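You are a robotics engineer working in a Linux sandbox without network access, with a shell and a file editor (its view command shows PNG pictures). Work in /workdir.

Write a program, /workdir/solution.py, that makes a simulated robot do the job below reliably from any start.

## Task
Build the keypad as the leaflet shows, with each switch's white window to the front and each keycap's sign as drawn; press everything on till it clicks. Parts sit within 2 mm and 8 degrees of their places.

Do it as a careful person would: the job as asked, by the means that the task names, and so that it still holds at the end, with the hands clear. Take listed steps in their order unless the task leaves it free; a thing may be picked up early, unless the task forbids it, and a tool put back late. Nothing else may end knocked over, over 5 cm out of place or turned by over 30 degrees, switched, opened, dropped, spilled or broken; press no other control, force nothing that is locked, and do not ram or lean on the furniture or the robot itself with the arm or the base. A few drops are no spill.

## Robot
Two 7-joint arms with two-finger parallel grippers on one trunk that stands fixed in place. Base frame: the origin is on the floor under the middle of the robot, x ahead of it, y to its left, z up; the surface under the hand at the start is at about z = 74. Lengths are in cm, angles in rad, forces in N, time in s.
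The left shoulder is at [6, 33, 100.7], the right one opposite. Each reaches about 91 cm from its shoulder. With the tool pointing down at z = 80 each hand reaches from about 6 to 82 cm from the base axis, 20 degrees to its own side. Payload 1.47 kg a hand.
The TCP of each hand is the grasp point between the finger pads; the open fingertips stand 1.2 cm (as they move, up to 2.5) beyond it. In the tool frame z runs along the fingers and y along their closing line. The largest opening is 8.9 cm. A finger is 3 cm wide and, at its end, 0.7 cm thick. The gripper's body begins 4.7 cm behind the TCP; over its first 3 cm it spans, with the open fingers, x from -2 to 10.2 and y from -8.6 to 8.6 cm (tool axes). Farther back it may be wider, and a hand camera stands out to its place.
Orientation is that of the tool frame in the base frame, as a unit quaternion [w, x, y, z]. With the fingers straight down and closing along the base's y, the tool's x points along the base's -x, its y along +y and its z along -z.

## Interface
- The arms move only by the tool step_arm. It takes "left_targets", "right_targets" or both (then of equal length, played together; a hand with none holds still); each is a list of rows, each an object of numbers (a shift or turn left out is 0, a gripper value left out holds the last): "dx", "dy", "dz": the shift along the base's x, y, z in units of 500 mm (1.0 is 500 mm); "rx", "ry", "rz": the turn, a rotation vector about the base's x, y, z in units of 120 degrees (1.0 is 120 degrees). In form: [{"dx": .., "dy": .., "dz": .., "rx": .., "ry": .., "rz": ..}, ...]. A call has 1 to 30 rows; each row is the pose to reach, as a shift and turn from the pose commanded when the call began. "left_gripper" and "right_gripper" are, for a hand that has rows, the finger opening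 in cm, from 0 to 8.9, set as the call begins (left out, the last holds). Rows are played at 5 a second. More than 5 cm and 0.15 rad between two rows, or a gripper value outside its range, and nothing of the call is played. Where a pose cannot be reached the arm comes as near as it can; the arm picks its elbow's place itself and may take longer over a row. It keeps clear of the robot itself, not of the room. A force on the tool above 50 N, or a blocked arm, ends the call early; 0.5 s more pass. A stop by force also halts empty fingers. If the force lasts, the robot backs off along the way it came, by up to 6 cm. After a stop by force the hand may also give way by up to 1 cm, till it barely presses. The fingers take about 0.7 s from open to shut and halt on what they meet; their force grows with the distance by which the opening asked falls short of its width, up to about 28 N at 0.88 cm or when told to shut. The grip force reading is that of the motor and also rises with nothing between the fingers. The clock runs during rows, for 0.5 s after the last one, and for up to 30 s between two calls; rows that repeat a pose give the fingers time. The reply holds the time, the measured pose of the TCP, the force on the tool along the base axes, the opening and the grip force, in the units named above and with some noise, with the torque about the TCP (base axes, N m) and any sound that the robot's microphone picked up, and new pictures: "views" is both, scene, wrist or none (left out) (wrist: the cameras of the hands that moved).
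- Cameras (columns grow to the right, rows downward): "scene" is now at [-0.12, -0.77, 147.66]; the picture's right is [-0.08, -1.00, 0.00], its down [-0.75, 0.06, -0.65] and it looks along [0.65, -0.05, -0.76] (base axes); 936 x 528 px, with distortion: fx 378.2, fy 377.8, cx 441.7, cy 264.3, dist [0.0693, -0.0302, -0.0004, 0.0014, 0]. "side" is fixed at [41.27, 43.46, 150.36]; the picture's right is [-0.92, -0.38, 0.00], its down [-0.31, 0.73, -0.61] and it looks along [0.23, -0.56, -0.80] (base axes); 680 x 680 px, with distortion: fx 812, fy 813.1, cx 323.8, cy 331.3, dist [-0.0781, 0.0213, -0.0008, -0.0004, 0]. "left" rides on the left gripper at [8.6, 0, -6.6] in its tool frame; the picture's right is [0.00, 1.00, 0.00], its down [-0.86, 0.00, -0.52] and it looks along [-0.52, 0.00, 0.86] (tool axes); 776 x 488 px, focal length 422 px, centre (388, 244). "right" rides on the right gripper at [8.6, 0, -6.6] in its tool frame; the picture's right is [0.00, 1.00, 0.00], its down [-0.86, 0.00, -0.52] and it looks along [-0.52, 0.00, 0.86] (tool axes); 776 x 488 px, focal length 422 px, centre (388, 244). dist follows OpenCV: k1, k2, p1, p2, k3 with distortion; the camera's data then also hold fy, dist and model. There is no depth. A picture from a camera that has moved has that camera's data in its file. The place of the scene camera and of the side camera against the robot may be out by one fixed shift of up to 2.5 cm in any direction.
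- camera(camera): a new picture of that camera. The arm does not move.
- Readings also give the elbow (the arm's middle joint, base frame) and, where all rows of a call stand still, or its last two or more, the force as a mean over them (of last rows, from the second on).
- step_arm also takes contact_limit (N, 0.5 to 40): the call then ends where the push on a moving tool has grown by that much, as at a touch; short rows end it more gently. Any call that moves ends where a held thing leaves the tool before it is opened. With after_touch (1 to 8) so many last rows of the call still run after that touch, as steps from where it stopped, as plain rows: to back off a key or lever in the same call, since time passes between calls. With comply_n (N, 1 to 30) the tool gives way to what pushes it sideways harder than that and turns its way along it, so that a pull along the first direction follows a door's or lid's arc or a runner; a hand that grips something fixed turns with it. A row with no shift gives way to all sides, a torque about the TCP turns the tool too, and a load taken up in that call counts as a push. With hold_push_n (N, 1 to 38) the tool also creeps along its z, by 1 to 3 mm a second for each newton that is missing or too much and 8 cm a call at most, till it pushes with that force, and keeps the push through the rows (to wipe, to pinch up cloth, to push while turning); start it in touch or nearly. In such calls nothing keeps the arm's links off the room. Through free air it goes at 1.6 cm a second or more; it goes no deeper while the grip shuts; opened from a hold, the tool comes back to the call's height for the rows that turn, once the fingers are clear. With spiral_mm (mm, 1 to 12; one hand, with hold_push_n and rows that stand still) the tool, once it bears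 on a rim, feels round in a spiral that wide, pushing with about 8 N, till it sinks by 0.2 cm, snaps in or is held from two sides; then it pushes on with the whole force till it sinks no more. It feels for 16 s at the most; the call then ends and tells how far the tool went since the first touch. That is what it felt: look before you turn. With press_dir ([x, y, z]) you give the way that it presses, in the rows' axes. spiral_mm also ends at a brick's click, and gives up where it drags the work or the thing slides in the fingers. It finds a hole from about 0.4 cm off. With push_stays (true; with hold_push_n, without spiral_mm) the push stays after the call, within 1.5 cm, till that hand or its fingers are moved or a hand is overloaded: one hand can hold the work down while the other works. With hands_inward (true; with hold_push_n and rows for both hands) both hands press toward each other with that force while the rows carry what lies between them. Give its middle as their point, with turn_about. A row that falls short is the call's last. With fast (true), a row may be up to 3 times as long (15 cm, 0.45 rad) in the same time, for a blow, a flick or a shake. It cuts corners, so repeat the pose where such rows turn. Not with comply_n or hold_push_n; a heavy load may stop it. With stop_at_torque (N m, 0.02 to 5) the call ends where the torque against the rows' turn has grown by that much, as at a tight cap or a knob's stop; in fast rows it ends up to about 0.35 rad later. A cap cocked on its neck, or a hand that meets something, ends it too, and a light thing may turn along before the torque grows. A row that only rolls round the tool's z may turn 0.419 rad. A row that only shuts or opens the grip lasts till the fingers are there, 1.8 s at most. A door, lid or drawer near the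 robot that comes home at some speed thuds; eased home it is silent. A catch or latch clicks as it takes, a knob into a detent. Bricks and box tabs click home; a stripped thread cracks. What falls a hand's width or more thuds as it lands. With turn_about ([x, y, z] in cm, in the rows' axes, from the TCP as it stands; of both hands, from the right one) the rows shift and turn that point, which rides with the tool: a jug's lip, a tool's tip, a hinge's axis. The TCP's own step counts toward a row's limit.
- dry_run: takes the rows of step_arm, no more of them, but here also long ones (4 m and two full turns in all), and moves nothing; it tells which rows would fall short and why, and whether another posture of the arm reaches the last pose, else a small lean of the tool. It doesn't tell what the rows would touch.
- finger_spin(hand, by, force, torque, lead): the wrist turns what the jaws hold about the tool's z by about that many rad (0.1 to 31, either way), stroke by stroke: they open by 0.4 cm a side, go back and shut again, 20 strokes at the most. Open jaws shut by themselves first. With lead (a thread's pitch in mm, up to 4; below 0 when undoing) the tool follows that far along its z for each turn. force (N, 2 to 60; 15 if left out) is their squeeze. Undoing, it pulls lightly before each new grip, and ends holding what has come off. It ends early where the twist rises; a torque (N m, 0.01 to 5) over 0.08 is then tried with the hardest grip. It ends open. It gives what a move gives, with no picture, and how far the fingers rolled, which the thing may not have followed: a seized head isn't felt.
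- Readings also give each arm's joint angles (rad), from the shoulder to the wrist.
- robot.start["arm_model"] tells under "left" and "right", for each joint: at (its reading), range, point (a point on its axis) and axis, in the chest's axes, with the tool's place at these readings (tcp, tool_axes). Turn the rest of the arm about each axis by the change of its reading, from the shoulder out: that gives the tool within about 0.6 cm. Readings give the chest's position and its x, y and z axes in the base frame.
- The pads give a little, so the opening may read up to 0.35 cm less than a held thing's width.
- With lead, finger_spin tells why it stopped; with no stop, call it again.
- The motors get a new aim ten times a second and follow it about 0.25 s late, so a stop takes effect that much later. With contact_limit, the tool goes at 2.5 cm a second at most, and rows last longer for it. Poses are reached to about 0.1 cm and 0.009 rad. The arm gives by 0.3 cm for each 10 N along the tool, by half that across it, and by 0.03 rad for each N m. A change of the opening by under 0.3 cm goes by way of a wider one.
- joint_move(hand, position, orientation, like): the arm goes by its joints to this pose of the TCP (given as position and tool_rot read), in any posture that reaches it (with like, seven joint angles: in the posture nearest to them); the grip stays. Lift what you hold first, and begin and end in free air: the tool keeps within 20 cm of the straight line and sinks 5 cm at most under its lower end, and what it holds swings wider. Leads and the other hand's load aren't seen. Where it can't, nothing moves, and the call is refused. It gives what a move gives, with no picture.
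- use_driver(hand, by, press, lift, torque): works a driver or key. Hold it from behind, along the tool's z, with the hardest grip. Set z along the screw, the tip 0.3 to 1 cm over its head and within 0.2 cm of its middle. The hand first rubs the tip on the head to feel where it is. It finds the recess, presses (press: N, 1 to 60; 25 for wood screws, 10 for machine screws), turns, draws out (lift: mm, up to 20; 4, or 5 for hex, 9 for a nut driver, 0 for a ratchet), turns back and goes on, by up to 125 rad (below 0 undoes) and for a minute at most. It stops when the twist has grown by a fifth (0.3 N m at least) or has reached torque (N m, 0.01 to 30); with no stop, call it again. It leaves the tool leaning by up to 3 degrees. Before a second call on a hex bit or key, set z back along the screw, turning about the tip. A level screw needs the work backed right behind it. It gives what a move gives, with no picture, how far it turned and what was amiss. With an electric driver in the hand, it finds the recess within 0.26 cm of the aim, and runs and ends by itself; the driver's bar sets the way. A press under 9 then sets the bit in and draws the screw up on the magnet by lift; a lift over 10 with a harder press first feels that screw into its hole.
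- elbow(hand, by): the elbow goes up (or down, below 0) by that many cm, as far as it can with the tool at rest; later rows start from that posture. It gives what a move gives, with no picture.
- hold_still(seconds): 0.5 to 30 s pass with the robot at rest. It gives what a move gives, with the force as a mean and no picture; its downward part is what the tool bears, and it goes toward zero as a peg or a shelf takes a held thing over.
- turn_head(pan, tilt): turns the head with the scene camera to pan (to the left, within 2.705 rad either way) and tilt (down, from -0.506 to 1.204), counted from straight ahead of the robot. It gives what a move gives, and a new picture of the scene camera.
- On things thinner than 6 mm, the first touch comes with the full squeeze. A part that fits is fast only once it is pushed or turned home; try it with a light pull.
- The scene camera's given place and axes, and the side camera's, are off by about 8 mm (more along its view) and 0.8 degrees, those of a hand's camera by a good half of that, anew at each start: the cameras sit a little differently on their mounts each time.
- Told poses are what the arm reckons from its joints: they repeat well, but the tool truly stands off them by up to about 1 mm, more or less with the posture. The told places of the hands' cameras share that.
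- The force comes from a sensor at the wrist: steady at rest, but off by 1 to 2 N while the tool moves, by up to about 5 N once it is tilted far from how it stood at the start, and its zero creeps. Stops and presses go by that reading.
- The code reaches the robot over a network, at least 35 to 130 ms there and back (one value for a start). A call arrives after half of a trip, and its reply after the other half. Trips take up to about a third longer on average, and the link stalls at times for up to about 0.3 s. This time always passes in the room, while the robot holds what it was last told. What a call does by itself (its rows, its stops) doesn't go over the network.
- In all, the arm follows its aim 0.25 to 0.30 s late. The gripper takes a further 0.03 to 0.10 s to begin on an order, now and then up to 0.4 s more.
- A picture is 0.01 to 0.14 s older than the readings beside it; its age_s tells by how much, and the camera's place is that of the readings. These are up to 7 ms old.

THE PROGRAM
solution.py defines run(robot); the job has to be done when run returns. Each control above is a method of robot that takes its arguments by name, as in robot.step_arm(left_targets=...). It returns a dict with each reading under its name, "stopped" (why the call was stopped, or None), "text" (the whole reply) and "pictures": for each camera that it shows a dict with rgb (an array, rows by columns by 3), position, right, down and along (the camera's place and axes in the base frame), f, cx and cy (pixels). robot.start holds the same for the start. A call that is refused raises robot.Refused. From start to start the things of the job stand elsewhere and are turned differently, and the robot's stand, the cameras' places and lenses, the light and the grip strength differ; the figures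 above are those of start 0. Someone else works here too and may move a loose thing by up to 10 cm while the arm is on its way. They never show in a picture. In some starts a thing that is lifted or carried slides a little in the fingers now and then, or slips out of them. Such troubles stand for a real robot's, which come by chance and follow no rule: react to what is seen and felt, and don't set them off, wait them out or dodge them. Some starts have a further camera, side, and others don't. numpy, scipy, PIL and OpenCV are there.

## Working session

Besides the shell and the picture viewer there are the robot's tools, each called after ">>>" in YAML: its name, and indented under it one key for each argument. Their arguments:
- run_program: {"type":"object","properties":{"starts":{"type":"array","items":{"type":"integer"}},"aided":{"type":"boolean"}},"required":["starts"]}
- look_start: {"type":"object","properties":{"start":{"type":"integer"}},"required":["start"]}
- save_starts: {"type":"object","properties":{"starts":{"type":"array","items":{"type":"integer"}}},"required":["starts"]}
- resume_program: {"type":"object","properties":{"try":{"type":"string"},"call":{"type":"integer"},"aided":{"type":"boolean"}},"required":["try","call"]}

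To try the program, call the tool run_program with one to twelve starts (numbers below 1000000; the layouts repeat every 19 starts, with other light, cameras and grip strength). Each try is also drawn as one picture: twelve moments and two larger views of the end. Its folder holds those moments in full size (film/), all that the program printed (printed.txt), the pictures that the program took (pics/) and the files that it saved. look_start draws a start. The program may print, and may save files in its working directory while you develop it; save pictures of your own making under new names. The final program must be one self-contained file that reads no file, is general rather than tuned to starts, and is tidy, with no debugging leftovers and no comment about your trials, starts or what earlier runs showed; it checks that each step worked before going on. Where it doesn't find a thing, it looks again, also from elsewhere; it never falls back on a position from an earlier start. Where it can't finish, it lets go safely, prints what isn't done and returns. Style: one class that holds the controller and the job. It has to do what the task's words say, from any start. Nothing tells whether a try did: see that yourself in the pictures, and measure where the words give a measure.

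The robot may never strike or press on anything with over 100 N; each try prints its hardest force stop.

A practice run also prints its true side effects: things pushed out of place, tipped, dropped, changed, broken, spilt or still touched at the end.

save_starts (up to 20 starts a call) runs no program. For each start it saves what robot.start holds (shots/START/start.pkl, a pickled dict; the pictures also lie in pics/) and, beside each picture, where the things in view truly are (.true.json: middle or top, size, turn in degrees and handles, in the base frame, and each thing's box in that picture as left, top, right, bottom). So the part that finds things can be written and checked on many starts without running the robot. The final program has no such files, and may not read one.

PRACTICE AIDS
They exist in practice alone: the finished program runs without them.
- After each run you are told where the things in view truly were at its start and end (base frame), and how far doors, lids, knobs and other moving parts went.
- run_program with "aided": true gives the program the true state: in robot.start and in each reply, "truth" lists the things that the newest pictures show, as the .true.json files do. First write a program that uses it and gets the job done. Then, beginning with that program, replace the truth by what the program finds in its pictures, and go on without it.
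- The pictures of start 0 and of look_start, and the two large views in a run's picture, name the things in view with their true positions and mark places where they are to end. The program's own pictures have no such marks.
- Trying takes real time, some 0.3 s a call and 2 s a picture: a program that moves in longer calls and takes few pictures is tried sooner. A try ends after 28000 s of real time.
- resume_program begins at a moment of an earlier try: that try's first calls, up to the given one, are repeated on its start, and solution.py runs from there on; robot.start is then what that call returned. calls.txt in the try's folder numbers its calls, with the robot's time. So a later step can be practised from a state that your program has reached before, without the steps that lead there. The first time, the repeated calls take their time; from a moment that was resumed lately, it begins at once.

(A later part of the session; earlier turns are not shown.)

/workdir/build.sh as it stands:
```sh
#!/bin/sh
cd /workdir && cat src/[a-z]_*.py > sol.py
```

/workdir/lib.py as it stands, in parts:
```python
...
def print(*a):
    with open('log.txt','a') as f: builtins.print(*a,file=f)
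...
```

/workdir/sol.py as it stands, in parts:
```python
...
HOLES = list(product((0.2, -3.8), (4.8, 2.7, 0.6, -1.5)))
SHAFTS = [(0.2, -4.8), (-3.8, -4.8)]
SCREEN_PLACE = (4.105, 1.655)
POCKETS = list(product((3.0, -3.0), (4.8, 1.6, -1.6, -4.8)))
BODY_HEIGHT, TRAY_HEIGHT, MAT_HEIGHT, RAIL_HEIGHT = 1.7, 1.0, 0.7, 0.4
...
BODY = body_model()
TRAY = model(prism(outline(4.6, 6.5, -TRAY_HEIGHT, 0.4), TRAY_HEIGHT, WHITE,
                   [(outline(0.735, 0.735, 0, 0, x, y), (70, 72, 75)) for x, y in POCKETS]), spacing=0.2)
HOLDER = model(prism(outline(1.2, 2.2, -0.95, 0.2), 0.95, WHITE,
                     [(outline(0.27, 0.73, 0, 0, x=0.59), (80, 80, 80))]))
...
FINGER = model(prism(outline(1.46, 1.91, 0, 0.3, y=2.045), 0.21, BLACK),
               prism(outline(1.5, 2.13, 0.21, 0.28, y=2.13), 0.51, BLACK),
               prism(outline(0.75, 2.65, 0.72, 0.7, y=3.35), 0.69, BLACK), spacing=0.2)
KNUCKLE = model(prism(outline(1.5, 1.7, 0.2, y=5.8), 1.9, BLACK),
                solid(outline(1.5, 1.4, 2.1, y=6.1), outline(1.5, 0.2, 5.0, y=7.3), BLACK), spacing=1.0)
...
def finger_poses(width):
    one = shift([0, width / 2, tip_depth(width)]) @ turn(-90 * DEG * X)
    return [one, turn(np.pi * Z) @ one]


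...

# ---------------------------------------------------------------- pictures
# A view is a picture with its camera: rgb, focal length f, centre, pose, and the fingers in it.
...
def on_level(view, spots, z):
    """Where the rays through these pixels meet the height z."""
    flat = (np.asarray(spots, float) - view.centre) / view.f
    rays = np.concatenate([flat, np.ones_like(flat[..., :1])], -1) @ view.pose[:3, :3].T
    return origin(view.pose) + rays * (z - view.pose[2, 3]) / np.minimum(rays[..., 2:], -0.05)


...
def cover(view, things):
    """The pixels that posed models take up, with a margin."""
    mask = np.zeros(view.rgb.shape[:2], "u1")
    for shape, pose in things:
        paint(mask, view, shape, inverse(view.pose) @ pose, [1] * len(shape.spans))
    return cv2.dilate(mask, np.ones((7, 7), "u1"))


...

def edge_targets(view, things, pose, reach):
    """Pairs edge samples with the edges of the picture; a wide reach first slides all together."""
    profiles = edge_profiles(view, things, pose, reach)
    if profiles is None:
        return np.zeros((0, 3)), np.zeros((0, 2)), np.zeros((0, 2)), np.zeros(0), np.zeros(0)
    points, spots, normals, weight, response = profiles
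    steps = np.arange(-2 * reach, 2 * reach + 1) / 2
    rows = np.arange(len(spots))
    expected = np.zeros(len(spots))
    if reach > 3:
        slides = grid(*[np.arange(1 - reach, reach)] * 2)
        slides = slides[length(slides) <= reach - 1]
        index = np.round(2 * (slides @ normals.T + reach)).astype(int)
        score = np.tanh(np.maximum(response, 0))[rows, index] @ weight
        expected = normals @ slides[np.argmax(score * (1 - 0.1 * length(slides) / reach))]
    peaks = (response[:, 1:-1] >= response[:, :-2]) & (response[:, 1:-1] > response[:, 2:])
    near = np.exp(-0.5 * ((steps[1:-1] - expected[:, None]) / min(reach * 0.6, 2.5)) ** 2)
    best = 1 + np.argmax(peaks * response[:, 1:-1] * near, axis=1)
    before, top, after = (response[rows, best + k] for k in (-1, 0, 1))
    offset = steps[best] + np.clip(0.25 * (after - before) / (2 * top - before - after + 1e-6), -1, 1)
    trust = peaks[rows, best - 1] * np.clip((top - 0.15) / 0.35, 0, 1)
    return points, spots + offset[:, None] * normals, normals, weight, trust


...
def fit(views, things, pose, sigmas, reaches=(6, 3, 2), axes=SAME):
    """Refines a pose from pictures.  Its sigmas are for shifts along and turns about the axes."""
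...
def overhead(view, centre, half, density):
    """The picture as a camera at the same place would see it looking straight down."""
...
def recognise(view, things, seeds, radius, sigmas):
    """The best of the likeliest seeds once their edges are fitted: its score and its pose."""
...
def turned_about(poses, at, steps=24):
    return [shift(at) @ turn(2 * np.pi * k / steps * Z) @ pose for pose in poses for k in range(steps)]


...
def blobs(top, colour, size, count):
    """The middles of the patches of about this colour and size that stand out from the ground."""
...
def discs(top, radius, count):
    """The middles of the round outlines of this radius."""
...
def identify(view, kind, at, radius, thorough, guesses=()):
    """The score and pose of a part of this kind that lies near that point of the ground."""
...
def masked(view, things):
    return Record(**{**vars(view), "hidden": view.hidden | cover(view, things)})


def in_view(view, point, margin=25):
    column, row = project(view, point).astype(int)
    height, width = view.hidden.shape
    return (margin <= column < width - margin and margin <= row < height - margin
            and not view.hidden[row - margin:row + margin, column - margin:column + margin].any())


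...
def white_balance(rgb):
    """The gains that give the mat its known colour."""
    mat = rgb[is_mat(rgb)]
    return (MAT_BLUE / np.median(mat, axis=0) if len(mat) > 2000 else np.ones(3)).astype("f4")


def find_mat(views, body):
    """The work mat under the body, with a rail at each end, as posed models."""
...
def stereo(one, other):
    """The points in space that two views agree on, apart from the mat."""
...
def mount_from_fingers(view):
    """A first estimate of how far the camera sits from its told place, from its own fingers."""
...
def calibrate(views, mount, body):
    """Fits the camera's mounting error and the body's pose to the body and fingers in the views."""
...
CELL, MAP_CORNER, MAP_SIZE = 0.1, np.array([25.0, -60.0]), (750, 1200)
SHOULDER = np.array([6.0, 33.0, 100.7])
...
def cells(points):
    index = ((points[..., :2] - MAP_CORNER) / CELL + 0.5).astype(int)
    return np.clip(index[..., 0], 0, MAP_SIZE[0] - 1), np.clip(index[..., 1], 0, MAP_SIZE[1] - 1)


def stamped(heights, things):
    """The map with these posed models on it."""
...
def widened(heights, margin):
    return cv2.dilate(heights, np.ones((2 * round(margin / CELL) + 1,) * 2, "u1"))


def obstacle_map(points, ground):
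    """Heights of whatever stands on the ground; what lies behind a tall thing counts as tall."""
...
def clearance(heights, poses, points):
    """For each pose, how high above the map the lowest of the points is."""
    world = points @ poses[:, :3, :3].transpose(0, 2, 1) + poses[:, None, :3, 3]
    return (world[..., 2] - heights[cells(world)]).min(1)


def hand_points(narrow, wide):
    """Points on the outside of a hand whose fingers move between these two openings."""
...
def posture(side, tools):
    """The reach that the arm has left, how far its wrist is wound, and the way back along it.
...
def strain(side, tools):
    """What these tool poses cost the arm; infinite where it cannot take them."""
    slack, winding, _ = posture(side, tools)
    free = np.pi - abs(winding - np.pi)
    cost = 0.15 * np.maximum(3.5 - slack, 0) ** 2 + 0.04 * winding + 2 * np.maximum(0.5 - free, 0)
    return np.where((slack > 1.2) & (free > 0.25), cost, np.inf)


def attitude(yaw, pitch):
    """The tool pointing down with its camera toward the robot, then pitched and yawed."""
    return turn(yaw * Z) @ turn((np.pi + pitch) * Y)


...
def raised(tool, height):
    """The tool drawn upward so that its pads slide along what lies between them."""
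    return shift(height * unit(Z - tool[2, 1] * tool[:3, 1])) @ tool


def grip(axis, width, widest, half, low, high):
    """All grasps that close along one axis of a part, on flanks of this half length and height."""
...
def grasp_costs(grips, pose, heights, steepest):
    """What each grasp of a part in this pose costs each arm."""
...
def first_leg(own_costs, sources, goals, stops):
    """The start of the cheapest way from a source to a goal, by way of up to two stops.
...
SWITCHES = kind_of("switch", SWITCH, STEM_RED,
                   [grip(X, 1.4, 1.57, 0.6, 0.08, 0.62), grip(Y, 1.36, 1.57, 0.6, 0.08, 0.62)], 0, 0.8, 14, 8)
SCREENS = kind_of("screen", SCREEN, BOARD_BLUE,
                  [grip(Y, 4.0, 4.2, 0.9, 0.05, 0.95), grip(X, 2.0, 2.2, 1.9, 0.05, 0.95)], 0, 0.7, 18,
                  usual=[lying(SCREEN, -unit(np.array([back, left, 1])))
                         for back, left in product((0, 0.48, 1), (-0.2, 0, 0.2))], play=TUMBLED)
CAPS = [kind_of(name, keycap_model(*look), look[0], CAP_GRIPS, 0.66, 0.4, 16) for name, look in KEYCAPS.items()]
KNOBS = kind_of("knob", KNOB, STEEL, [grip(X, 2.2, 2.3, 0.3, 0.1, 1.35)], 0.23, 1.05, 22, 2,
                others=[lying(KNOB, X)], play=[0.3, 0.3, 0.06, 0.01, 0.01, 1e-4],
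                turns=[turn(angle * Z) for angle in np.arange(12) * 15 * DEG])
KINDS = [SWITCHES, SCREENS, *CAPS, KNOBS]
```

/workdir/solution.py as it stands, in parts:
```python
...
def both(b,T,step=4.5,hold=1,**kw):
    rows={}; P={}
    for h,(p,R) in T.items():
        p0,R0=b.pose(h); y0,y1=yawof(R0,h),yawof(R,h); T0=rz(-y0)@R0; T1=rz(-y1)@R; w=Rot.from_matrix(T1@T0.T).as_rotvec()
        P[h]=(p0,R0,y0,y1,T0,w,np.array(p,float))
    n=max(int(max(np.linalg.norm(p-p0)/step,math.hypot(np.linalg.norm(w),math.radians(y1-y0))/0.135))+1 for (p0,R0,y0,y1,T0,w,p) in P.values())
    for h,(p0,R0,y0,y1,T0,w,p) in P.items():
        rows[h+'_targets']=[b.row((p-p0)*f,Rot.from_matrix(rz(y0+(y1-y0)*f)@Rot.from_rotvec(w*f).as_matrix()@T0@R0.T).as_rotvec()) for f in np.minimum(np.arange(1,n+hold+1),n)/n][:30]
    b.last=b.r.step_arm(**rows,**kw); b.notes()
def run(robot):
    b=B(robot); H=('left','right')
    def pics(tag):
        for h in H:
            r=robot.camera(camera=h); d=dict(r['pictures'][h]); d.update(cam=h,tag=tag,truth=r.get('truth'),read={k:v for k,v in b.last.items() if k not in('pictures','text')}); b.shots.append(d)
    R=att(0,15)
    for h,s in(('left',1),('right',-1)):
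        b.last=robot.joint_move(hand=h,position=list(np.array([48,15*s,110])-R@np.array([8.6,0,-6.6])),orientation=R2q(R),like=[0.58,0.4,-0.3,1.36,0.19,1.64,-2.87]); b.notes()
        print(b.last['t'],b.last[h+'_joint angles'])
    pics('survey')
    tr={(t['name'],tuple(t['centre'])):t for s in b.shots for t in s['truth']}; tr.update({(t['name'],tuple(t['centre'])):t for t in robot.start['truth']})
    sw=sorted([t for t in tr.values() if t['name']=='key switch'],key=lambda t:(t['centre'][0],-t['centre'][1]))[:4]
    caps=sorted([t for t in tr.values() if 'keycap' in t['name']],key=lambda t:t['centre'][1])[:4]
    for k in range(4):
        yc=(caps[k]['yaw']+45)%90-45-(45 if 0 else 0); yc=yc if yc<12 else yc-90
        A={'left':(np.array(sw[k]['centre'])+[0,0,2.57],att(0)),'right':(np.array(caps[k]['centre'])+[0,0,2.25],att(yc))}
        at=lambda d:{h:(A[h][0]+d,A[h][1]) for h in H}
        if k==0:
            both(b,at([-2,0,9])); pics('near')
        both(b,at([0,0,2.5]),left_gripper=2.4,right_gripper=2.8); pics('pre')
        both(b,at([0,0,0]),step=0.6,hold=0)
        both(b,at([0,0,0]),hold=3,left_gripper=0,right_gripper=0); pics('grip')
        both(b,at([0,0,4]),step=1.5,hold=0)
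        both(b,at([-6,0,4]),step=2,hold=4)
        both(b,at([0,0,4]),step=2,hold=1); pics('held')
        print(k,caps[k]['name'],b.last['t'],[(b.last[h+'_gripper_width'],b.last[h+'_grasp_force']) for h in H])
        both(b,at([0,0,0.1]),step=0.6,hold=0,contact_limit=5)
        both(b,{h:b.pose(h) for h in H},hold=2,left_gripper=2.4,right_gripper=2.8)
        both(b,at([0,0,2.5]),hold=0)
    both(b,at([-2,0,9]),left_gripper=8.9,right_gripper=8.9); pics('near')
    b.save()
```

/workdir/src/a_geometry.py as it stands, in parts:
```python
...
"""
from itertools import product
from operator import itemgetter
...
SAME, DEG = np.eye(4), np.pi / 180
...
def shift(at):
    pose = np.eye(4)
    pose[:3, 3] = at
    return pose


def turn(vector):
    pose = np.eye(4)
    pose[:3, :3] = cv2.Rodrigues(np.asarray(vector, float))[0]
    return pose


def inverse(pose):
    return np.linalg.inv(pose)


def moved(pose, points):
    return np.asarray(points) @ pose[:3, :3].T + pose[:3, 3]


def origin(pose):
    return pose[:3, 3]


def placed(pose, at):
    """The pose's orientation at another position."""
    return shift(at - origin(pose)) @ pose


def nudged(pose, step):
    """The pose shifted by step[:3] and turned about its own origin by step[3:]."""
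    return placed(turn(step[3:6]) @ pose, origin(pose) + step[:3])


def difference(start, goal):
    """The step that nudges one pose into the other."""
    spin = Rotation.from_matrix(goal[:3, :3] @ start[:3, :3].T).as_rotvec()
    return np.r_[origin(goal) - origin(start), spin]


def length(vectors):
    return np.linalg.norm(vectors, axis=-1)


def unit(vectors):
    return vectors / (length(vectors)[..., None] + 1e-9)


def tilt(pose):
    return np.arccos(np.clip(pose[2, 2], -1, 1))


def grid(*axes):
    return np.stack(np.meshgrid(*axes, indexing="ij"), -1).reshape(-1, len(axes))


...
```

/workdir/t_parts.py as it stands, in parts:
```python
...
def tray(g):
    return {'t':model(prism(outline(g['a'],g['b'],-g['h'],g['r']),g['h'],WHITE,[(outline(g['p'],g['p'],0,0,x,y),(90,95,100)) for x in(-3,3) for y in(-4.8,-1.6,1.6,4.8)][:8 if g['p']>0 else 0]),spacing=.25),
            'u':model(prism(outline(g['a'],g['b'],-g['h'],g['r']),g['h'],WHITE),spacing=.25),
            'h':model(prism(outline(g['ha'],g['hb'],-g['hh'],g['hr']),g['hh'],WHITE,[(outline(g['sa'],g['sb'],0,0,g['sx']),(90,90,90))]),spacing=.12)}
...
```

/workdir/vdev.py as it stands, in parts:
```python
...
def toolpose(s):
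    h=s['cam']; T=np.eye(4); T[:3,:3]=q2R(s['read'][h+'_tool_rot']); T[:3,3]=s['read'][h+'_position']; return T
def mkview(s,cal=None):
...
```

```bash
cd /workdir && sed -i 's/0.08, 0.62)\], 0, 0.8, 14, 8)/0.08, 0.62)], 0, 0.5, 14, 8)/' src/e_planning.py && cat > src/f_robot.py <<'E'


# ---------------------------------------------------------------- the robot

TABLE = 74.0
EASY_POSTURE = [0.58, 0.4, -0.3, 1.36, 0.19, 1.64, -2.87]
OPEN = 8.9


class KeypadBuilder:
    """Finds the kit, then fills the body's seats in the leaflet's order.

    A step that does not work out raises RuntimeError.  The robot then frees its hands, looks
    again and plans anew.
    """

    def __init__(self, robot):
        self.robot, self.state, self.heard_click = robot, robot.start, False
        self.hands = [Record(name=name, side=side, held=None, parked=False, mount=np.zeros(6), gain=1)
                      for name, side in (("left", 1), ("right", -1))]
        for hand in self.hands:
            hand.camera = inverse(self.tool(hand)) @ self.camera_pose(robot.start["pictures"][hand.name])
        self.ground = np.full(MAP_SIZE, TABLE, "f4")
        self.obstacles = np.zeros(MAP_SIZE, "f4")
        self.body = self.tray = None
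        self.fixtures, self.parts, self.failed_tools = [], [], []
        order = [(SWITCHES, place) for place in HOLES] + [(SCREENS, SCREEN_PLACE)]
        order += [(CAPS[k], HOLES[k]) for k in (3, 2, 1, 0, 7, 6, 5, 4)] + [(KNOBS, place) for place in SHAFTS]
        self.seats = [Record(kind=kind, own=shift([*place, kind.seat_height]), done=False)
                      for kind, place in order]

    # ------------------------------------------------------------ moving

    def call(self, control, **arguments):
        try:
            self.state = getattr(self.robot, control)(**arguments)
        except self.robot.Refused as refusal:
            raise RuntimeError(f"{control} was refused: {refusal}") from refusal
        self.heard_click |= any(line.startswith("heard") and ("snap" in line or "click" in line)
                                for line in self.state["text"].splitlines())

    def tool(self, hand):
        w, *vector = self.state[hand.name + "_tool_rot"]
        return shift(self.state[hand.name + "_position"]) @ turn(Rotation.from_quat([*vector, w]).as_rotvec())

    def force(self, hand):
        return np.array(self.state[hand.name + "_force"])

    def width(self, hand):
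        return self.state[hand.name + "_gripper_width"]

    def play(self, hand, poses, opening=None, **options):
        """Moves through the poses; returns whether the hand got through them without a stop."""
        if opening is not None:
            options[hand.name + "_gripper"] = float(opening)
        start = self.tool(hand)
        for k in range(0, len(poses), 22):
            steps = [difference(start, pose) / np.repeat([50, 120 * DEG], 3) for pose in poses[k:k + 22]]
            rows = [dict(zip(("dx", "dy", "dz", "rx", "ry", "rz"), step.tolist())) for step in steps]
            self.call("step_arm", **{hand.name + "_targets": rows}, **options)
            start = poses[k + len(rows) - 1]
            if hand.held and self.width(hand) < hand.held.grip.width - 0.5:
                self.parts.remove(hand.held.part)
                hand.held = None
                raise RuntimeError("the part slipped out of the fingers")
            if self.state["stopped"]:
                return False
        return True

    def go(self, hand, goal, stride, **options):
        return self.play(hand, line(hand.side, self.tool(hand), goal, stride), **options)

    def set_fingers(self, hand, opening):
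        self.play(hand, [self.tool(hand)], opening)

    def travel(self, hand, goal, opening=None):
        """Goes to a pose by the way that needs the least lift over the room."""
        start, width = self.tool(hand), self.width(hand)
        points = hand_points(*sorted([width, opening or width]))
        if hand.held:
            points = np.vstack([points, moved(hand.held.pose, hand.held.part.kind.shape.points)])
        heights, ways = widened(self.heights(hand.held and hand.held.part), 0.6), []
        stride = 3.0 if hand.held else 4.5
        for detour, corners in ((0, [goal]), (1, [placed(start, origin(goal)), goal]),
                                (1, [placed(goal, origin(start)), goal])):
            path = np.array([start] + [pose for ends in zip([start] + corners, corners)
                                       for pose in line(hand.side, *ends, 1.0)])
            level = (path[:, 2, 3] - clearance(heights, path, points)).max() + 0.9
            ways.append((max(level, min(start[2, 3], goal[2, 3])) + 2 * detour, level, corners))
        _, level, corners = min(ways, key=first)
        corners = [shift(max(level - pose[2, 3], 0) * Z) @ pose for pose in [start] + corners]
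        path = [pose for ends in zip([start] + corners, corners + [goal]) if abs(ends[0] - ends[1]).max() > 1e-6
                for pose in line(hand.side, *ends, stride)]
        hand.parked = False
        arrived = self.play(hand, path + [goal], opening)
        if not arrived or length(difference(self.tool(hand), goal) * np.repeat([1, 10], 3)) > 0.8:
            raise RuntimeError(f"the {hand.name} hand did not get where it was sent")

    def park(self, hand):
        if not hand.parked:
            self.travel(hand, shift([42, 33 * hand.side, TABLE + 29]) @ attitude(0.6 * hand.side, 0))
            hand.parked = True

    def make_room_for(self, hand):
        self.park(self.hands[hand.side > 0])

    def unwind(self, hand, pose):
        """Goes to a high pose by the joints, so that elbow and wrist are in an easy posture."""
        *vector, w = Rotation.from_matrix(pose[:3, :3]).as_quat().tolist()
        self.call("joint_move", hand=hand.name, position=origin(pose).tolist(), orientation=[w, *vector],
                  like=EASY_POSTURE)

    # ------------------------------------------------------------ seeing

    @staticmethod
    def camera_pose(picture):
        axes = np.column_stack([picture[name] for name in ("right", "down", "along")])
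        return shift(picture["position"]) @ turn(Rotation.from_matrix(axes).as_rotvec())

    def look(self, hand):
        picture = self.robot.camera(camera=hand.name)["pictures"][hand.name]
        told = self.camera_pose(picture)
        view = Record(hand=hand, raw=picture["rgb"], f=picture["f"], told=told, width=self.width(hand),
                      centre=np.array([picture["cx"], picture["cy"]]) - 0.5, tool=told @ inverse(hand.camera))
        return self.corrected(view)

    @staticmethod
    def corrected(view):
        """The view with its camera's mounting error and colour cast taken out."""
        view.pose, view.rgb = view.told @ nudged(SAME, view.hand.mount), view.raw.astype("f4") * view.hand.gain
        view.hidden = cover(view, [(shape, view.tool @ pose) for pose in finger_poses(view.width)
                                   for shape in (FINGER, KNUCKLE)])
        return view

    def look_at(self, hand, target, distance, winding):
        """Looks at a point from a free pose near that distance and winding of the wrist."""
        bearing = posture(hand.side, shift(target) @ attitude(0, 0))[2] - np.pi
        options = grid(np.arange(-6, 7) * 0.25, np.arange(-30, 21, 10) * DEG, [1, 1.2, 1.5])
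        tools = []
        for aside, pitch, scale in options:
            tool = attitude(bearing + hand.side * (winding + aside), pitch)
            tools.append(shift(target - moved(tool @ hand.camera, distance * scale * Z)) @ tool)
        tools = np.array(tools)
        cost = strain(hand.side, tools) + abs(options - [0, 10 * DEG, 1]) @ [1, 1.5, 2]
        cost[clearance(widened(self.heights(), 1.5), tools, hand_points(0, OPEN)) < 4] = np.inf
        if not np.isfinite(cost.min()):
            raise RuntimeError("there is no free place to look from")
        self.travel(hand, tools[np.argmin(cost)], None if hand.held else OPEN)
        return self.look(hand)

    def heights(self, without=None):
        things = [(fixture.shape, fixture.pose) for fixture in self.fixtures]
        things += [(part.kind.shape, part.pose) for part in self.parts if part is not without]
        return stamped(np.maximum(self.ground, self.obstacles), things)

    def floor(self):
        """The heights of everything that a part may lie on."""
        return stamped(self.ground, [(fixture.shape, fixture.pose) for fixture in self.fixtures])

    def lying_parts(self):
        return [part for part in self.parts if not any(hand.held and hand.held.part is part for hand in self.hands)]

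    def riders(self, fixture):
        """The parts that sit on a fixture."""
        half = fixture.shape.points.max(0)[:2]
        return [part for part in self.lying_parts()
                if (abs(origin(inverse(fixture.pose) @ part.pose)[:2]) < half).all()]

    def follow(self, fixture, view, radius=0):
        """Measures a fixture's pose anew, if need be searching that far round; its parts go with it."""
        riders = self.riders(fixture)
        things = [(fixture.shape, SAME)] + [(part.kind.shape, inverse(fixture.pose) @ part.pose) for part in riders]
        sigmas = [0.5, 0.5, 0.1, 0.002, 0.002, 0.05]
        pose, share = fit([view], things, fixture.pose, sigmas, (16, 6, 3, 2))
        if share < 0.55 and radius:
            seeds = [nudged(fixture.pose, np.r_[0, 0, 0, angle * Z]) for angle in np.arange(-9, 10) * 5 * DEG]
            pose = recognise(view, things, seeds, radius, sigmas)[1]
            pose, share = fit([view], things, pose, sigmas)
        log("   follow", "body" if fixture is self.body else "tray", difference(fixture.pose, pose), share)  #D
        if share < 0.45:
            return False
        pose = shift(origin(pose)) @ turn(difference(SAME, pose)[5] * Z)
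        for part in riders:
            part.pose = pose @ inverse(fixture.pose) @ part.pose
        fixture.pose = pose
        return True

    def survey(self):
        """Calibrates the hand cameras on the body and maps the bench."""
        for ahead in (48, 40, 56):
            views = [view for hand in self.hands for view in self.sweep(hand, ahead)]
            downward = views[0:2] + views[4:6]
            score, body = self.find_fixture(BODY, downward, [ahead + 12, 0, TABLE + MAT_HEIGHT + BODY_HEIGHT])
            log("body", score, difference(SAME, body))  #D
            if score > 0.55:
                break
        else:
            raise RuntimeError("the keypad's body is not to be seen")
        self.body = Record(shape=BODY, pose=body)
        self.fixtures, measured = [self.body], []
        for hand in self.hands:
            self.make_room_for(hand)
            own = [view for view in downward if view.hand is hand]
            own += [self.look_at(hand, origin(body), 21, winding) for winding in (0.5, 2.0)]
            hand.mount, pose, shares = calibrate(own, hand.mount, body)
            log("calibrated", hand.name, hand.mount, difference(SAME, pose), shares)  #D
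            measured.append(difference(SAME, pose) * [1, 1, 1, 0, 0, 1])
            views += own[2:]
        self.body.pose = nudged(SAME, np.mean(measured, axis=0))
        views = [self.corrected(view) for view in views]
        mat = self.body.pose[2, 3] - BODY_HEIGHT
        self.ground = stamped(np.full(MAP_SIZE, mat - MAT_HEIGHT, "f4"), [find_mat(downward, self.body.pose)])
        for shape, height in ((TRAY, TRAY_HEIGHT), (HOLDER, 0.95)):
            score, pose = self.find_fixture(shape, downward, [*origin(self.body.pose)[:2], mat + height])
            log("fixture", score, difference(SAME, pose))  #D
            if score > 0.55:
                self.fixtures.append(Record(shape=shape, pose=pose))
        self.tray = next((fixture for fixture in self.fixtures if fixture.shape is TRAY), None)
        things = [(fixture.shape, fixture.pose) for fixture in self.fixtures]
        points = [stereo(*[masked(view, things) for view in views[k:k + 2]]) for k in range(0, 8, 2)]
        self.obstacles = obstacle_map(np.vstack(points), self.floor())
        self.notice(downward, thorough=False)
        self.notice(views, thorough=True)

    def sweep(self, hand, ahead):
        """Two stereo pairs from high up: one looking down, one looking ahead."""
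        views = []
        for aside, pitch in ((12, 12), (20, 12), (20, -22), (12, -22)):
            tool = attitude(0.1 * hand.side, pitch * DEG)
            tool = shift([ahead, aside * hand.side, TABLE + 36] - origin(tool @ hand.camera)) @ tool
            if views:
                self.travel(hand, tool, OPEN)
            else:
                self.unwind(hand, tool)
                self.play(hand, [tool], OPEN)
            views.append(self.look(hand))
        hand.mount = np.zeros(6)
        hand.gain = white_balance(np.vstack([view.raw for view in views[:2]]))
        hand.mount = mount_from_fingers(self.corrected(views[0]))
        return [self.corrected(view) for view in views]

    @staticmethod
    def find_fixture(shape, views, near):
        seeds = turned_about([SAME], near, 48)
        score, pose = max((recognise(view, [(shape, SAME)], seeds, 30, [0.5, 0.5, 0.3, 0.003, 0.003, 0.1])
                           for view in views), key=first)
        return score, shift(origin(pose)) @ turn(difference(SAME, pose)[5] * Z)

    def notice(self, views, thorough):
        """Searches the views for the parts that are not known yet."""
        floor, room = self.floor(), self.heights()
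        levels = np.arange(floor.max(), floor.min() - 0.1, -0.1)
        for kinds in (KINDS[:-1], [KNOBS]):
            kinds, found = [kind for kind in kinds if self.missing(kind)], []
            for view in views if kinds else ():
                view = masked(view, [(part.kind.shape, part.pose) for part in self.lying_parts()])
                top = overhead(view, np.array([*view.pose[:2, 3] + 10 * view.pose[:2, 2], levels[-1] + 1.7]), 42, 5)
                for kind in kinds:
                    count = self.missing(kind) + 3
                    spots = blobs(top, kind.colour, 1.5 if kind is SWITCHES else 3, count)
                    if kind is KNOBS:
                        spots = np.vstack([discs(top, 5.5, count + 3), spots])
                    for spot in spots:
                        ray = np.array([on_level(top, spot, level + 0.9) for level in levels]) - 0.9 * Z
                        at = ray[np.argmax(ray[:, 2] - 0.1 <= floor[cells(ray)])]
                        at[2] = floor[cells(at)]
                        sight = np.linspace(at + 4 * Z, origin(view.pose), 60)
                        if (sight[:, 2] > room[cells(sight)]).all():
                            found.append((*identify(view, kind, at, 0.9, thorough or kind is SCREENS), kind))
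            for score, pose, kind in sorted(found, key=first, reverse=True):
                if score > 0.58 and self.missing(kind) and self.is_vacant(moved(pose, kind.shape.middle)):
                    log("   noticed", kind.name, score, difference(SAME, pose))  #D
                    self.parts.append(Record(kind=kind, pose=pose, seated=False))
                    patch = widened(stamped(np.zeros_like(floor), [(kind.shape, pose)]), 1.3)
                    self.obstacles[self.obstacles < patch + 1.5] = 0

    def missing(self, kind):
        return kind.count - sum(part.kind is kind for part in self.parts)

    def is_vacant(self, point):
        return all(length(moved(part.pose, part.kind.shape.middle) - point) > 1.3 for part in self.lying_parts())

    def review(self, target, winding=0.6):
        """Looks at a place, and brings all that is known about it up to date."""
        hand = next((hand for hand in self.hands if hand.held), self.hands[int(target[1] < 0)])
        self.make_room_for(hand)
        view = self.look_at(hand, target, 27, winding)
        if hand.held:
            view = masked(view, [(hand.held.part.kind.shape, view.tool @ hand.held.pose)])
        for fixture in self.fixtures:
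            if in_view(view, origin(fixture.pose)):
                self.follow(fixture, view, 13)
        floor = self.floor()
        for part in self.lying_parts():
            if not part.seated and in_view(view, origin(part.pose)):
                score, pose = self.check(part, view, floor)
                if score > 0.5:
                    part.pose = pose
                else:
                    log("   gone", part.kind.name, score, origin(part.pose))  #D
                    self.parts = [other for other in self.parts if other is not part]
        self.notice([view], thorough=True)

    @staticmethod
    def check(part, view, floor):
        at = moved(part.pose, part.kind.shape.middle)
        at[2] = floor[cells(at)]
        return identify(view, part.kind, at, 1.0, True, [part.pose])

    def search_for(self, kind):
        """Looks over the bench from several sides until all parts of a kind are known."""
        places = [(0, 0), (-3, -14), (-3, 14), (-14, 0), (10, 0), (8, -22), (8, 22), (-14, -22), (-14, 22)]
        for winding, place in product((0.6, 2.0), places):
            if not self.missing(kind):
                return
            with suppress(RuntimeError):
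                self.review(origin(self.body.pose) + [*place, -BODY_HEIGHT], winding)

    # ------------------------------------------------------------ planning

    def plan(self, seat):
        """The next leg toward filling a seat: a part, a hand, a grasp and where to put the part."""
        kind = seat.kind
        parts = [part for part in self.parts if part.kind is kind and not part.seated]
        if not parts:
            raise RuntimeError(f"no {kind.name} is to be seen")
        upright = all(tilt(part.pose) < 0.2 for part in parts)
        steepest = (32 if upright else 64) * DEG
        own_costs = np.concatenate([one.costs for one in kind.grips])
        tools = np.vstack([one.tools for one in kind.grips])
        grips = [one for one in kind.grips for _ in one.costs]

        def judged(places, without):
            heights = self.heights(without)
            heights = widened(heights, 0.1), widened(heights, 0.3)
            for place in places:
                place.costs = grasp_costs(kind.grips, place.pose, heights, steepest)
                place.costs += self.bad_experience(place.pose @ tools)
            return places

        alone = parts[0] if len(parts) == 1 else None
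        sources = [source for part in parts for source in judged(
            [Record(part=part, turn=spin, pose=part.pose @ spin) for spin in kind.turns], part)]
        goals = judged([self.place_on(self.body, seat.own @ spin) for spin in kind.turns], alone)
        cost, source, arm, grasp, end = first_leg(own_costs, sources, goals, [])
        if cost > 3.5:
            stops = judged(self.resting_places(kind, alone, upright), alone)
            cost, source, arm, grasp, end = first_leg(own_costs, sources, goals, stops)
        if not np.isfinite(cost):
            raise RuntimeError(f"no hand can take the {kind.name} to its seat")
        log("plan", kind.name, self.hands[arm].name, "cost", cost, "from", origin(source.pose), "to", origin(end.pose),  #D
            "grasp", origin(tools[grasp]), "lean", tilt(tools[grasp] @ turn(np.pi * X)) / DEG, "own", own_costs[grasp])  #D
        end = self.place_on(end.base, end.own @ inverse(source.turn))
        return Record(part=source.part, hand=self.hands[arm], grip=grips[grasp],
                      grasp=source.turn @ tools[grasp], end=end)

    def bad_experience(self, tools):
        """A cost for each arm on tool poses like those that did not work."""
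        costs = np.zeros((2, len(tools)))
        for hand, failed in self.failed_tools:
            apart = length((tools - failed)[:, :3].reshape(-1, 12) * ([3, 3, 3, 0.7] * 3))
            costs[int(hand.side < 0)] += 2 * np.exp(-apart ** 2)
        return costs

    @staticmethod
    def place_on(base, own):
        return Record(base=base, own=own, pose=base.pose @ own if base else own)

    def resting_places(self, kind, without, upright):
        """Where a part can be put down between two grasps: in the tray, or on the free mat."""
        places, poses = [], [] if upright else kind.others
        if kind is SWITCHES and self.tray:
            for pocket in POCKETS:
                at = moved(self.tray.pose, [*pocket, 0])
                if self.is_vacant(at):
                    places += [self.place_on(self.tray, own) for own in turned_about([SAME], [*pocket, 0], 4)]
            poses = [pose for pose in poses if abs(pose[2, 2]) < 0.5 and abs(pose[2, :2]).min() < 0.1]
        elif upright:
            poses = [SAME]
        mat = np.median(self.ground[self.ground > self.ground.min()])
        uneven = abs(self.heights(without) - mat) > 0.05
        room = ndimage.distance_transform_edt(~uneven[::3, ::3]) * 3 * CELL
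        spots = MAP_CORNER + grid(*map(np.arange, room.shape)) * 3 * CELL
        reach = np.maximum(*[length(spots - SHOULDER[:2] * [1, side]) for side in (1, -1)])
        spot = spots[np.argmin(np.maximum(reach - 66, 0) - 3 * np.minimum(room.ravel(), 4.5) + 0.01 * reach)]
        return places + [self.place_on(None, pose) for pose in turned_about(poses, [*spot, mat], 4)]

    # ------------------------------------------------------------ handling

    def settle_at(self, hand, goal, **options):
        """Goes the last stretch to a pose, then makes up for what the arm fell short by."""
        for _ in range(3):
            if not self.go(hand, goal, 0.5, **options):
                return False
            log("      settle", difference(goal, self.tool(hand)))  #D
            if length(difference(self.tool(hand), goal)[:3]) < 0.06:
                break
        return True

    def take(self, leg):
        """Picks up the leg's part; returns False if it lies otherwise than planned."""
        hand, part = leg.hand, leg.part
        self.make_room_for(hand)
        self.travel(hand, raised(part.pose @ leg.grasp, 3.0), leg.grip.opening)
        view, planned = self.look(hand), part.pose
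        if self.tray and any(rider is part for rider in self.riders(self.tray)):
            self.follow(self.tray, view)
        score, pose = self.check(part, view, self.floor())
        change = difference(planned, pose)
        log("   seen", score, change)  #D
        if score < 0.55:
            raise RuntimeError(f"the {part.kind.name} is not where it was")
        part.pose = pose
        if length(change[:3]) > 0.35 or length(change[3:]) > 7 * DEG:
            return False
        tool = pose @ leg.grasp
        self.go(hand, raised(tool, 1.6), 1.5)
        if not self.settle_at(hand, tool, contact_limit=4) and self.tool(hand)[2, 3] > tool[2, 3] + 0.15:
            raise RuntimeError(f"a finger met something beside the {part.kind.name}")
        held = inverse(self.tool(hand)) @ pose
        self.set_fingers(hand, 0)
        log("   gripped", self.width(hand), self.force(hand), difference(tool, self.tool(hand)))  #D
        if not leg.grip.width - 0.2 < self.width(hand) < leg.grip.widest + 0.1:
            self.set_fingers(hand, leg.grip.opening)
            raise RuntimeError(f"the fingers did not close properly on the {part.kind.name}")
        held[1, 3] = inverse(leg.grasp)[1, 3]
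        hand.held = Record(part=part, pose=held, grip=leg.grip)
        self.go(hand, shift(2.4 * Z) @ self.tool(hand), 0.8)
        return True

    def aim(self, hand, place):
        """Hovers over a place and measures the part in the fingers against it; returns the tool's goal."""
        held, kind = hand.held, hand.held.part.kind
        hover = shift((kind.entry + 0.9) * Z)
        for _ in range(4):
            goal = self.place_on(place.base, place.own).pose @ inverse(held.pose)
            if length(difference(self.tool(hand), hover @ goal)[:3]) > 1.5:
                self.travel(hand, hover @ goal)
            else:
                self.go(hand, hover @ goal, 0.8)
            view = self.look(hand)
            pose, share = fit([view], [(kind.shape, SAME)], view.tool @ held.pose,
                              [0.12, 0.1, 0.12, 0.02, 0.08, 0.02], (20, 8, 3, 2), view.tool)
            log("   in hand", share, difference(held.pose, inverse(view.tool) @ pose), "w", self.width(hand))  #D
            if share < 0.35:
                raise RuntimeError(f"the {kind.name} does not sit in the fingers as it should")
            held.pose = inverse(view.tool) @ pose
            if place.base and not self.follow(place.base, masked(view, [(kind.shape, pose)])):
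                raise RuntimeError("the place for the part is not where it was")
            goal = self.place_on(place.base, place.own).pose @ inverse(held.pose)
            off = difference(hover @ goal, view.tool)
            if length(off[:2]) < 0.35 and length(off[3:]) < 3 * DEG:
                break
        return goal

    def press(self, hand, goal, clicks):
        """Lowers the held part to its goal, then gives way sideways while it pushes.

        Returns how far above the goal the tool ended.
        """
        kind, rest = hand.held.part.kind, self.force(hand)
        self.heard_click = False
        for height in (kind.entry + 0.4, kind.entry + 0.15):
            self.go(hand, shift(height * Z) @ goal, 0.5)
            log("      lower", difference(goal, self.tool(hand)), self.force(hand) - rest)  #D
        for count in range(25):
            tool, force = self.tool(hand), self.force(hand) - rest
            above = tool[2, 3] - goal[2, 3]
            on_rim = above > kind.entry - 0.1 and force[2] > 7
            if self.heard_click or on_rim or force[2] > (kind.push if clicks else 2.5) or above < -0.7:
                break
            if length(force) < 1.2 and above > kind.entry - 0.1:
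                self.play(hand, [shift((above - 0.25) * Z) @ goal])
            else:
                inward = unit(SHOULDER[:2] * [1, hand.side] - tool[:2, 3]) * 0.08 * (force[2] > 1.5)
                self.play(hand, [shift([*(0.05 * force[:2] + inward), -0.25]) @ tool])
            log("      press", difference(goal, self.tool(hand)), self.force(hand) - rest, "CLICK" * self.heard_click)  #D
        return self.tool(hand)[2, 3] - goal[2, 3]

    def put(self, hand, place):
        """Sets the held part in its place and lets go; on the body it must click."""
        part, clicks = hand.held.part, place.base is self.body
        for _ in range(4):
            goal = self.aim(hand, place)
            above = self.press(hand, goal, clicks)
            if self.heard_click or (not clicks and above < 0.3):
                break
            self.go(hand, shift((part.kind.entry + 0.9) * Z) @ goal, 0.5)
        else:
            raise RuntimeError(f"the {part.kind.name} would not go in")
        part.pose, part.seated = self.place_on(place.base, place.own).pose, clicks
        self.let_go(hand)
        if clicks:  #D
            view = self.look(hand)  #D
            self.follow(self.body, view)  #D
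            pose, share = fit([masked(view, [(o.kind.shape, o.pose) for o in self.parts if o is not part and o.kind is not SWITCHES and length(origin(o.pose) - origin(view.pose)) < length(origin(part.pose) - origin(view.pose))])], [(part.kind.shape, SAME)], part.pose, [0.03, 0.03, 0.4, 0.02, 0.02, 0.1], (12, 5, 3, 2))  #D
            log("   seated", part.kind.name, share, difference(part.pose, pose))  #D

    def let_go(self, hand):
        opening, hand.held = hand.held.grip.opening, None
        tool = self.tool(hand)
        self.play(hand, [shift(0.06 * np.clip(self.force(hand), -15, 15)) @ tool] * 2, opening - 0.1)
        log("      let go", difference(tool, self.tool(hand)), self.force(hand), self.width(hand))  #D
        self.go(hand, raised(self.tool(hand), 3.0), 1.0)

    def set_down(self, hand):
        """Puts the held part in the best place that its present grasp allows."""
        held = hand.held
        kind = held.part.kind
        heights = widened(self.heights(held.part), 0.1)
        places = self.resting_places(kind, held.part, True) + self.resting_places(kind, held.part, False)
        tools = np.array([place.pose for place in places]) @ inverse(held.pose)
        cost = strain(hand.side, tools) + 3 * (1 + tools[:, 2, 2])
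        cost += 10 * np.maximum(-clearance(heights, tools, held.grip.points), 0)
        self.put(hand, places[np.argmin(cost)])

    # ------------------------------------------------------------ the job

    def fill(self, seat):
        for _ in range(14):
            leg = None
            try:
                if not any(part.kind is seat.kind and not part.seated for part in self.parts):
                    self.search_for(seat.kind)
                leg = self.plan(seat)
                if self.take(leg):
                    self.put(leg.hand, leg.end)
                if leg.part.seated:
                    return True
            except RuntimeError as trouble:
                print(f"{trouble}; looking again")
                log("TROUBLE", trouble)  #D
                with suppress(RuntimeError):
                    self.recover(leg)
        return False

    def recover(self, leg):
        if leg is None:
            self.parts = [part for part in self.parts if part.seated]
            self.survey()
            return
        hand = leg.hand
        self.go(hand, shift(2.5 * Z) @ self.tool(hand), 1.0)
        self.review(origin(self.tool(hand)) * [1, 1, 0] + (TABLE + 1) * Z)
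        if hand.held:
            self.set_down(hand)

    def build(self):
        try:
            if self.body is None:  #D
                pass  #D
            self.survey() if self.body is None else None
            for seat in self.seats:
                if seat.done:  #D
                    continue  #D
                checkpoint(self)  #D
                seat.done = self.fill(seat)
                if not seat.done:
                    break
        except RuntimeError as trouble:
            print(trouble)
        for hand in self.hands:
            with suppress(RuntimeError):
                if hand.held:
                    self.set_down(hand)
                self.park(hand)
        left = [seat.kind.name for seat in self.seats if not seat.done]
        print("Not fitted: " + ", ".join(left) if left else "The keypad is built.")


def run(robot):
    KeypadBuilder(robot).build()
E
sed -i 's/^from itertools import product$/from contextlib import suppress\nfrom itertools import product/' src/a_geometry.py
cat > src/z_dev.py <<'E'


# ---------------------------------------------------------------- development only
import pickle as _pickle, time as _time, io as _io, gzip as _gzip
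DEV = Record(calls=0, t=0.0, file="log.txt", resume=None, seats=None, save=True)
_SHARED = {**{"kind%d" % k: kind for k, kind in enumerate(KINDS)}, "body": BODY, "tray": TRAY, "holder": HOLDER}


def log(*items):
    def text(item):
        if isinstance(item, np.ndarray):
            return "[" + " ".join("%.3f" % x if abs(x) < 0.1 and k > 2 else "%.2f" % x for k, x in enumerate(item.ravel())) + "]"
        return "%.2f" % item if isinstance(item, (float, np.floating)) else str(item)
    with open(DEV.file, "a") as file:
        print("%4d %6.1f" % (DEV.calls, DEV.t), *map(text, items), file=file)


class _Saver(_pickle.Pickler):
    def persistent_id(self, thing):
        return next((name for name, other in _SHARED.items() if other is thing), None)


class _Loader(_pickle.Unpickler):
    def persistent_load(self, name):
        return _SHARED[name]


def checkpoint(job):
    done = sum(seat.done for seat in job.seats)
    log("==== seat", done, "cpu", _time.process_time())
    if DEV.save:
        with _gzip.open("state%02d.pkl" % done, "wb", 1) as file:
            state = {k: v for k, v in job.state.items() if k != "pictures"}
            _Saver(file).dump((DEV.calls, {**vars(job), "robot": None, "state": state}))
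    if DEV.seats is not None and done >= DEV.seats:
        raise SystemError("stop")


class Recorder:
    def __init__(self, robot):
        self.robot, self.start, self.Refused = robot, robot.start, robot.Refused
        self.keep("start", {}, robot.start)

    def keep(self, control, arguments, reply):
        light = {**reply, "pictures": {name: {k: v for k, v in picture.items() if k != "rgb"}
                                       for name, picture in (reply.get("pictures") or {}).items()}}
        with open("rec.pkl", "ab") as file:
            _pickle.dump((DEV.calls, control, arguments, light), file)

    def __getattr__(self, control):
        def call(**arguments):
            DEV.calls += 1
            reply = getattr(self.robot, control)(**arguments)
            DEV.t = reply.get("t", DEV.t)
            self.keep(control, arguments, reply)
            for text in reply["text"].splitlines() if control != "camera" else ():
                if not text.startswith(("t:", "left_", "right_", "chest", "head pan", "left joints", "right joints")):
                    log("      NOTE", text[:170])
            return reply
        return call


def restored(robot, path):
    job = KeypadBuilder.__new__(KeypadBuilder)
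    with _gzip.open(path) as file:
        DEV.calls, job.__dict__ = _Loader(file).load()
    job.robot = robot
    return job


def run(robot):
    robot = Recorder(robot)
    job = restored(robot, DEV.resume) if DEV.resume else KeypadBuilder(robot)
    try:
        job.build()
    except SystemError:
        pass
    log("==== end", sum(seat.done for seat in job.seats), "cpu", _time.process_time())
E
cat > replay.py <<'E'
"""replay.py RUN [seat]: runs sol offline on the recorded replies"""
import sys,pickle,cv2,os,glob,numpy as np
import sol
def records(run):
    R={}
    with open(run+'/rec.pkl','rb') as f:
        while True:
            try: r=pickle.load(f)
            except EOFError: return R
            R[r[0]]=r[1:]
def full(run,n,reply):
    return {**reply,'pictures':{c:{**p,'rgb':cv2.imread('%s/pics/%03d_%s.png'%(run,n,c))[:,:,::-1].copy()} for c,p in reply['pictures'].items()}}
class Fake:
    Refused=KeyError
    def __init__(s,run): s.run=run; s.R=records(run); s.start=full(run,0,s.R[0][2]) if 0 in s.R else None
    def __getattr__(s,control):
        def call(**a):
            sol.DEV.calls+=1; n=sol.DEV.calls
            if n not in s.R or s.R[n][0]!=control: raise SystemError('diverged at %d'%n)
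            sol.DEV.t=s.R[n][2].get('t',sol.DEV.t)
            return full(s.run,n,s.R[n][2])
        return call
def job(run,seat=None,out='/dev/stdout'):
    sol.DEV.file=out; sol.DEV.save=False; sol.DEV.calls=0
    f=Fake(run); return sol.KeypadBuilder(f) if seat is None else sol.restored(f,'%s/state%02d.pkl'%(run,seat))
def view(run,n,j,R=None):
    R=R or records(run); r=full(run,n,R[n][2]); name=list(r['pictures'])[0]; hand=j.hands[name=='right']
    k=n-1
    while R[k][0]=='camera': k-=1
    j.state=R[k][2]; sol.DEV.calls=n-1; j.robot=Fake.__new__(Fake); j.robot.run=run; j.robot.R=R
    return j.look(hand)
if __name__=='__main__':
    j=job(sys.argv[1],int(sys.argv[2]) if len(sys.argv)>2 and sys.argv[2]!='-' else None)
    if len(sys.argv)>3: sol.DEV.seats=int(sys.argv[3])
    try: j.build()
    except SystemError as e: print(e)
E
./build.sh; python3 -c "import sol"; cp sol.py solution.py; echo 'DEV.seats = 1' >> solution.py
```

```text
(no output)
```

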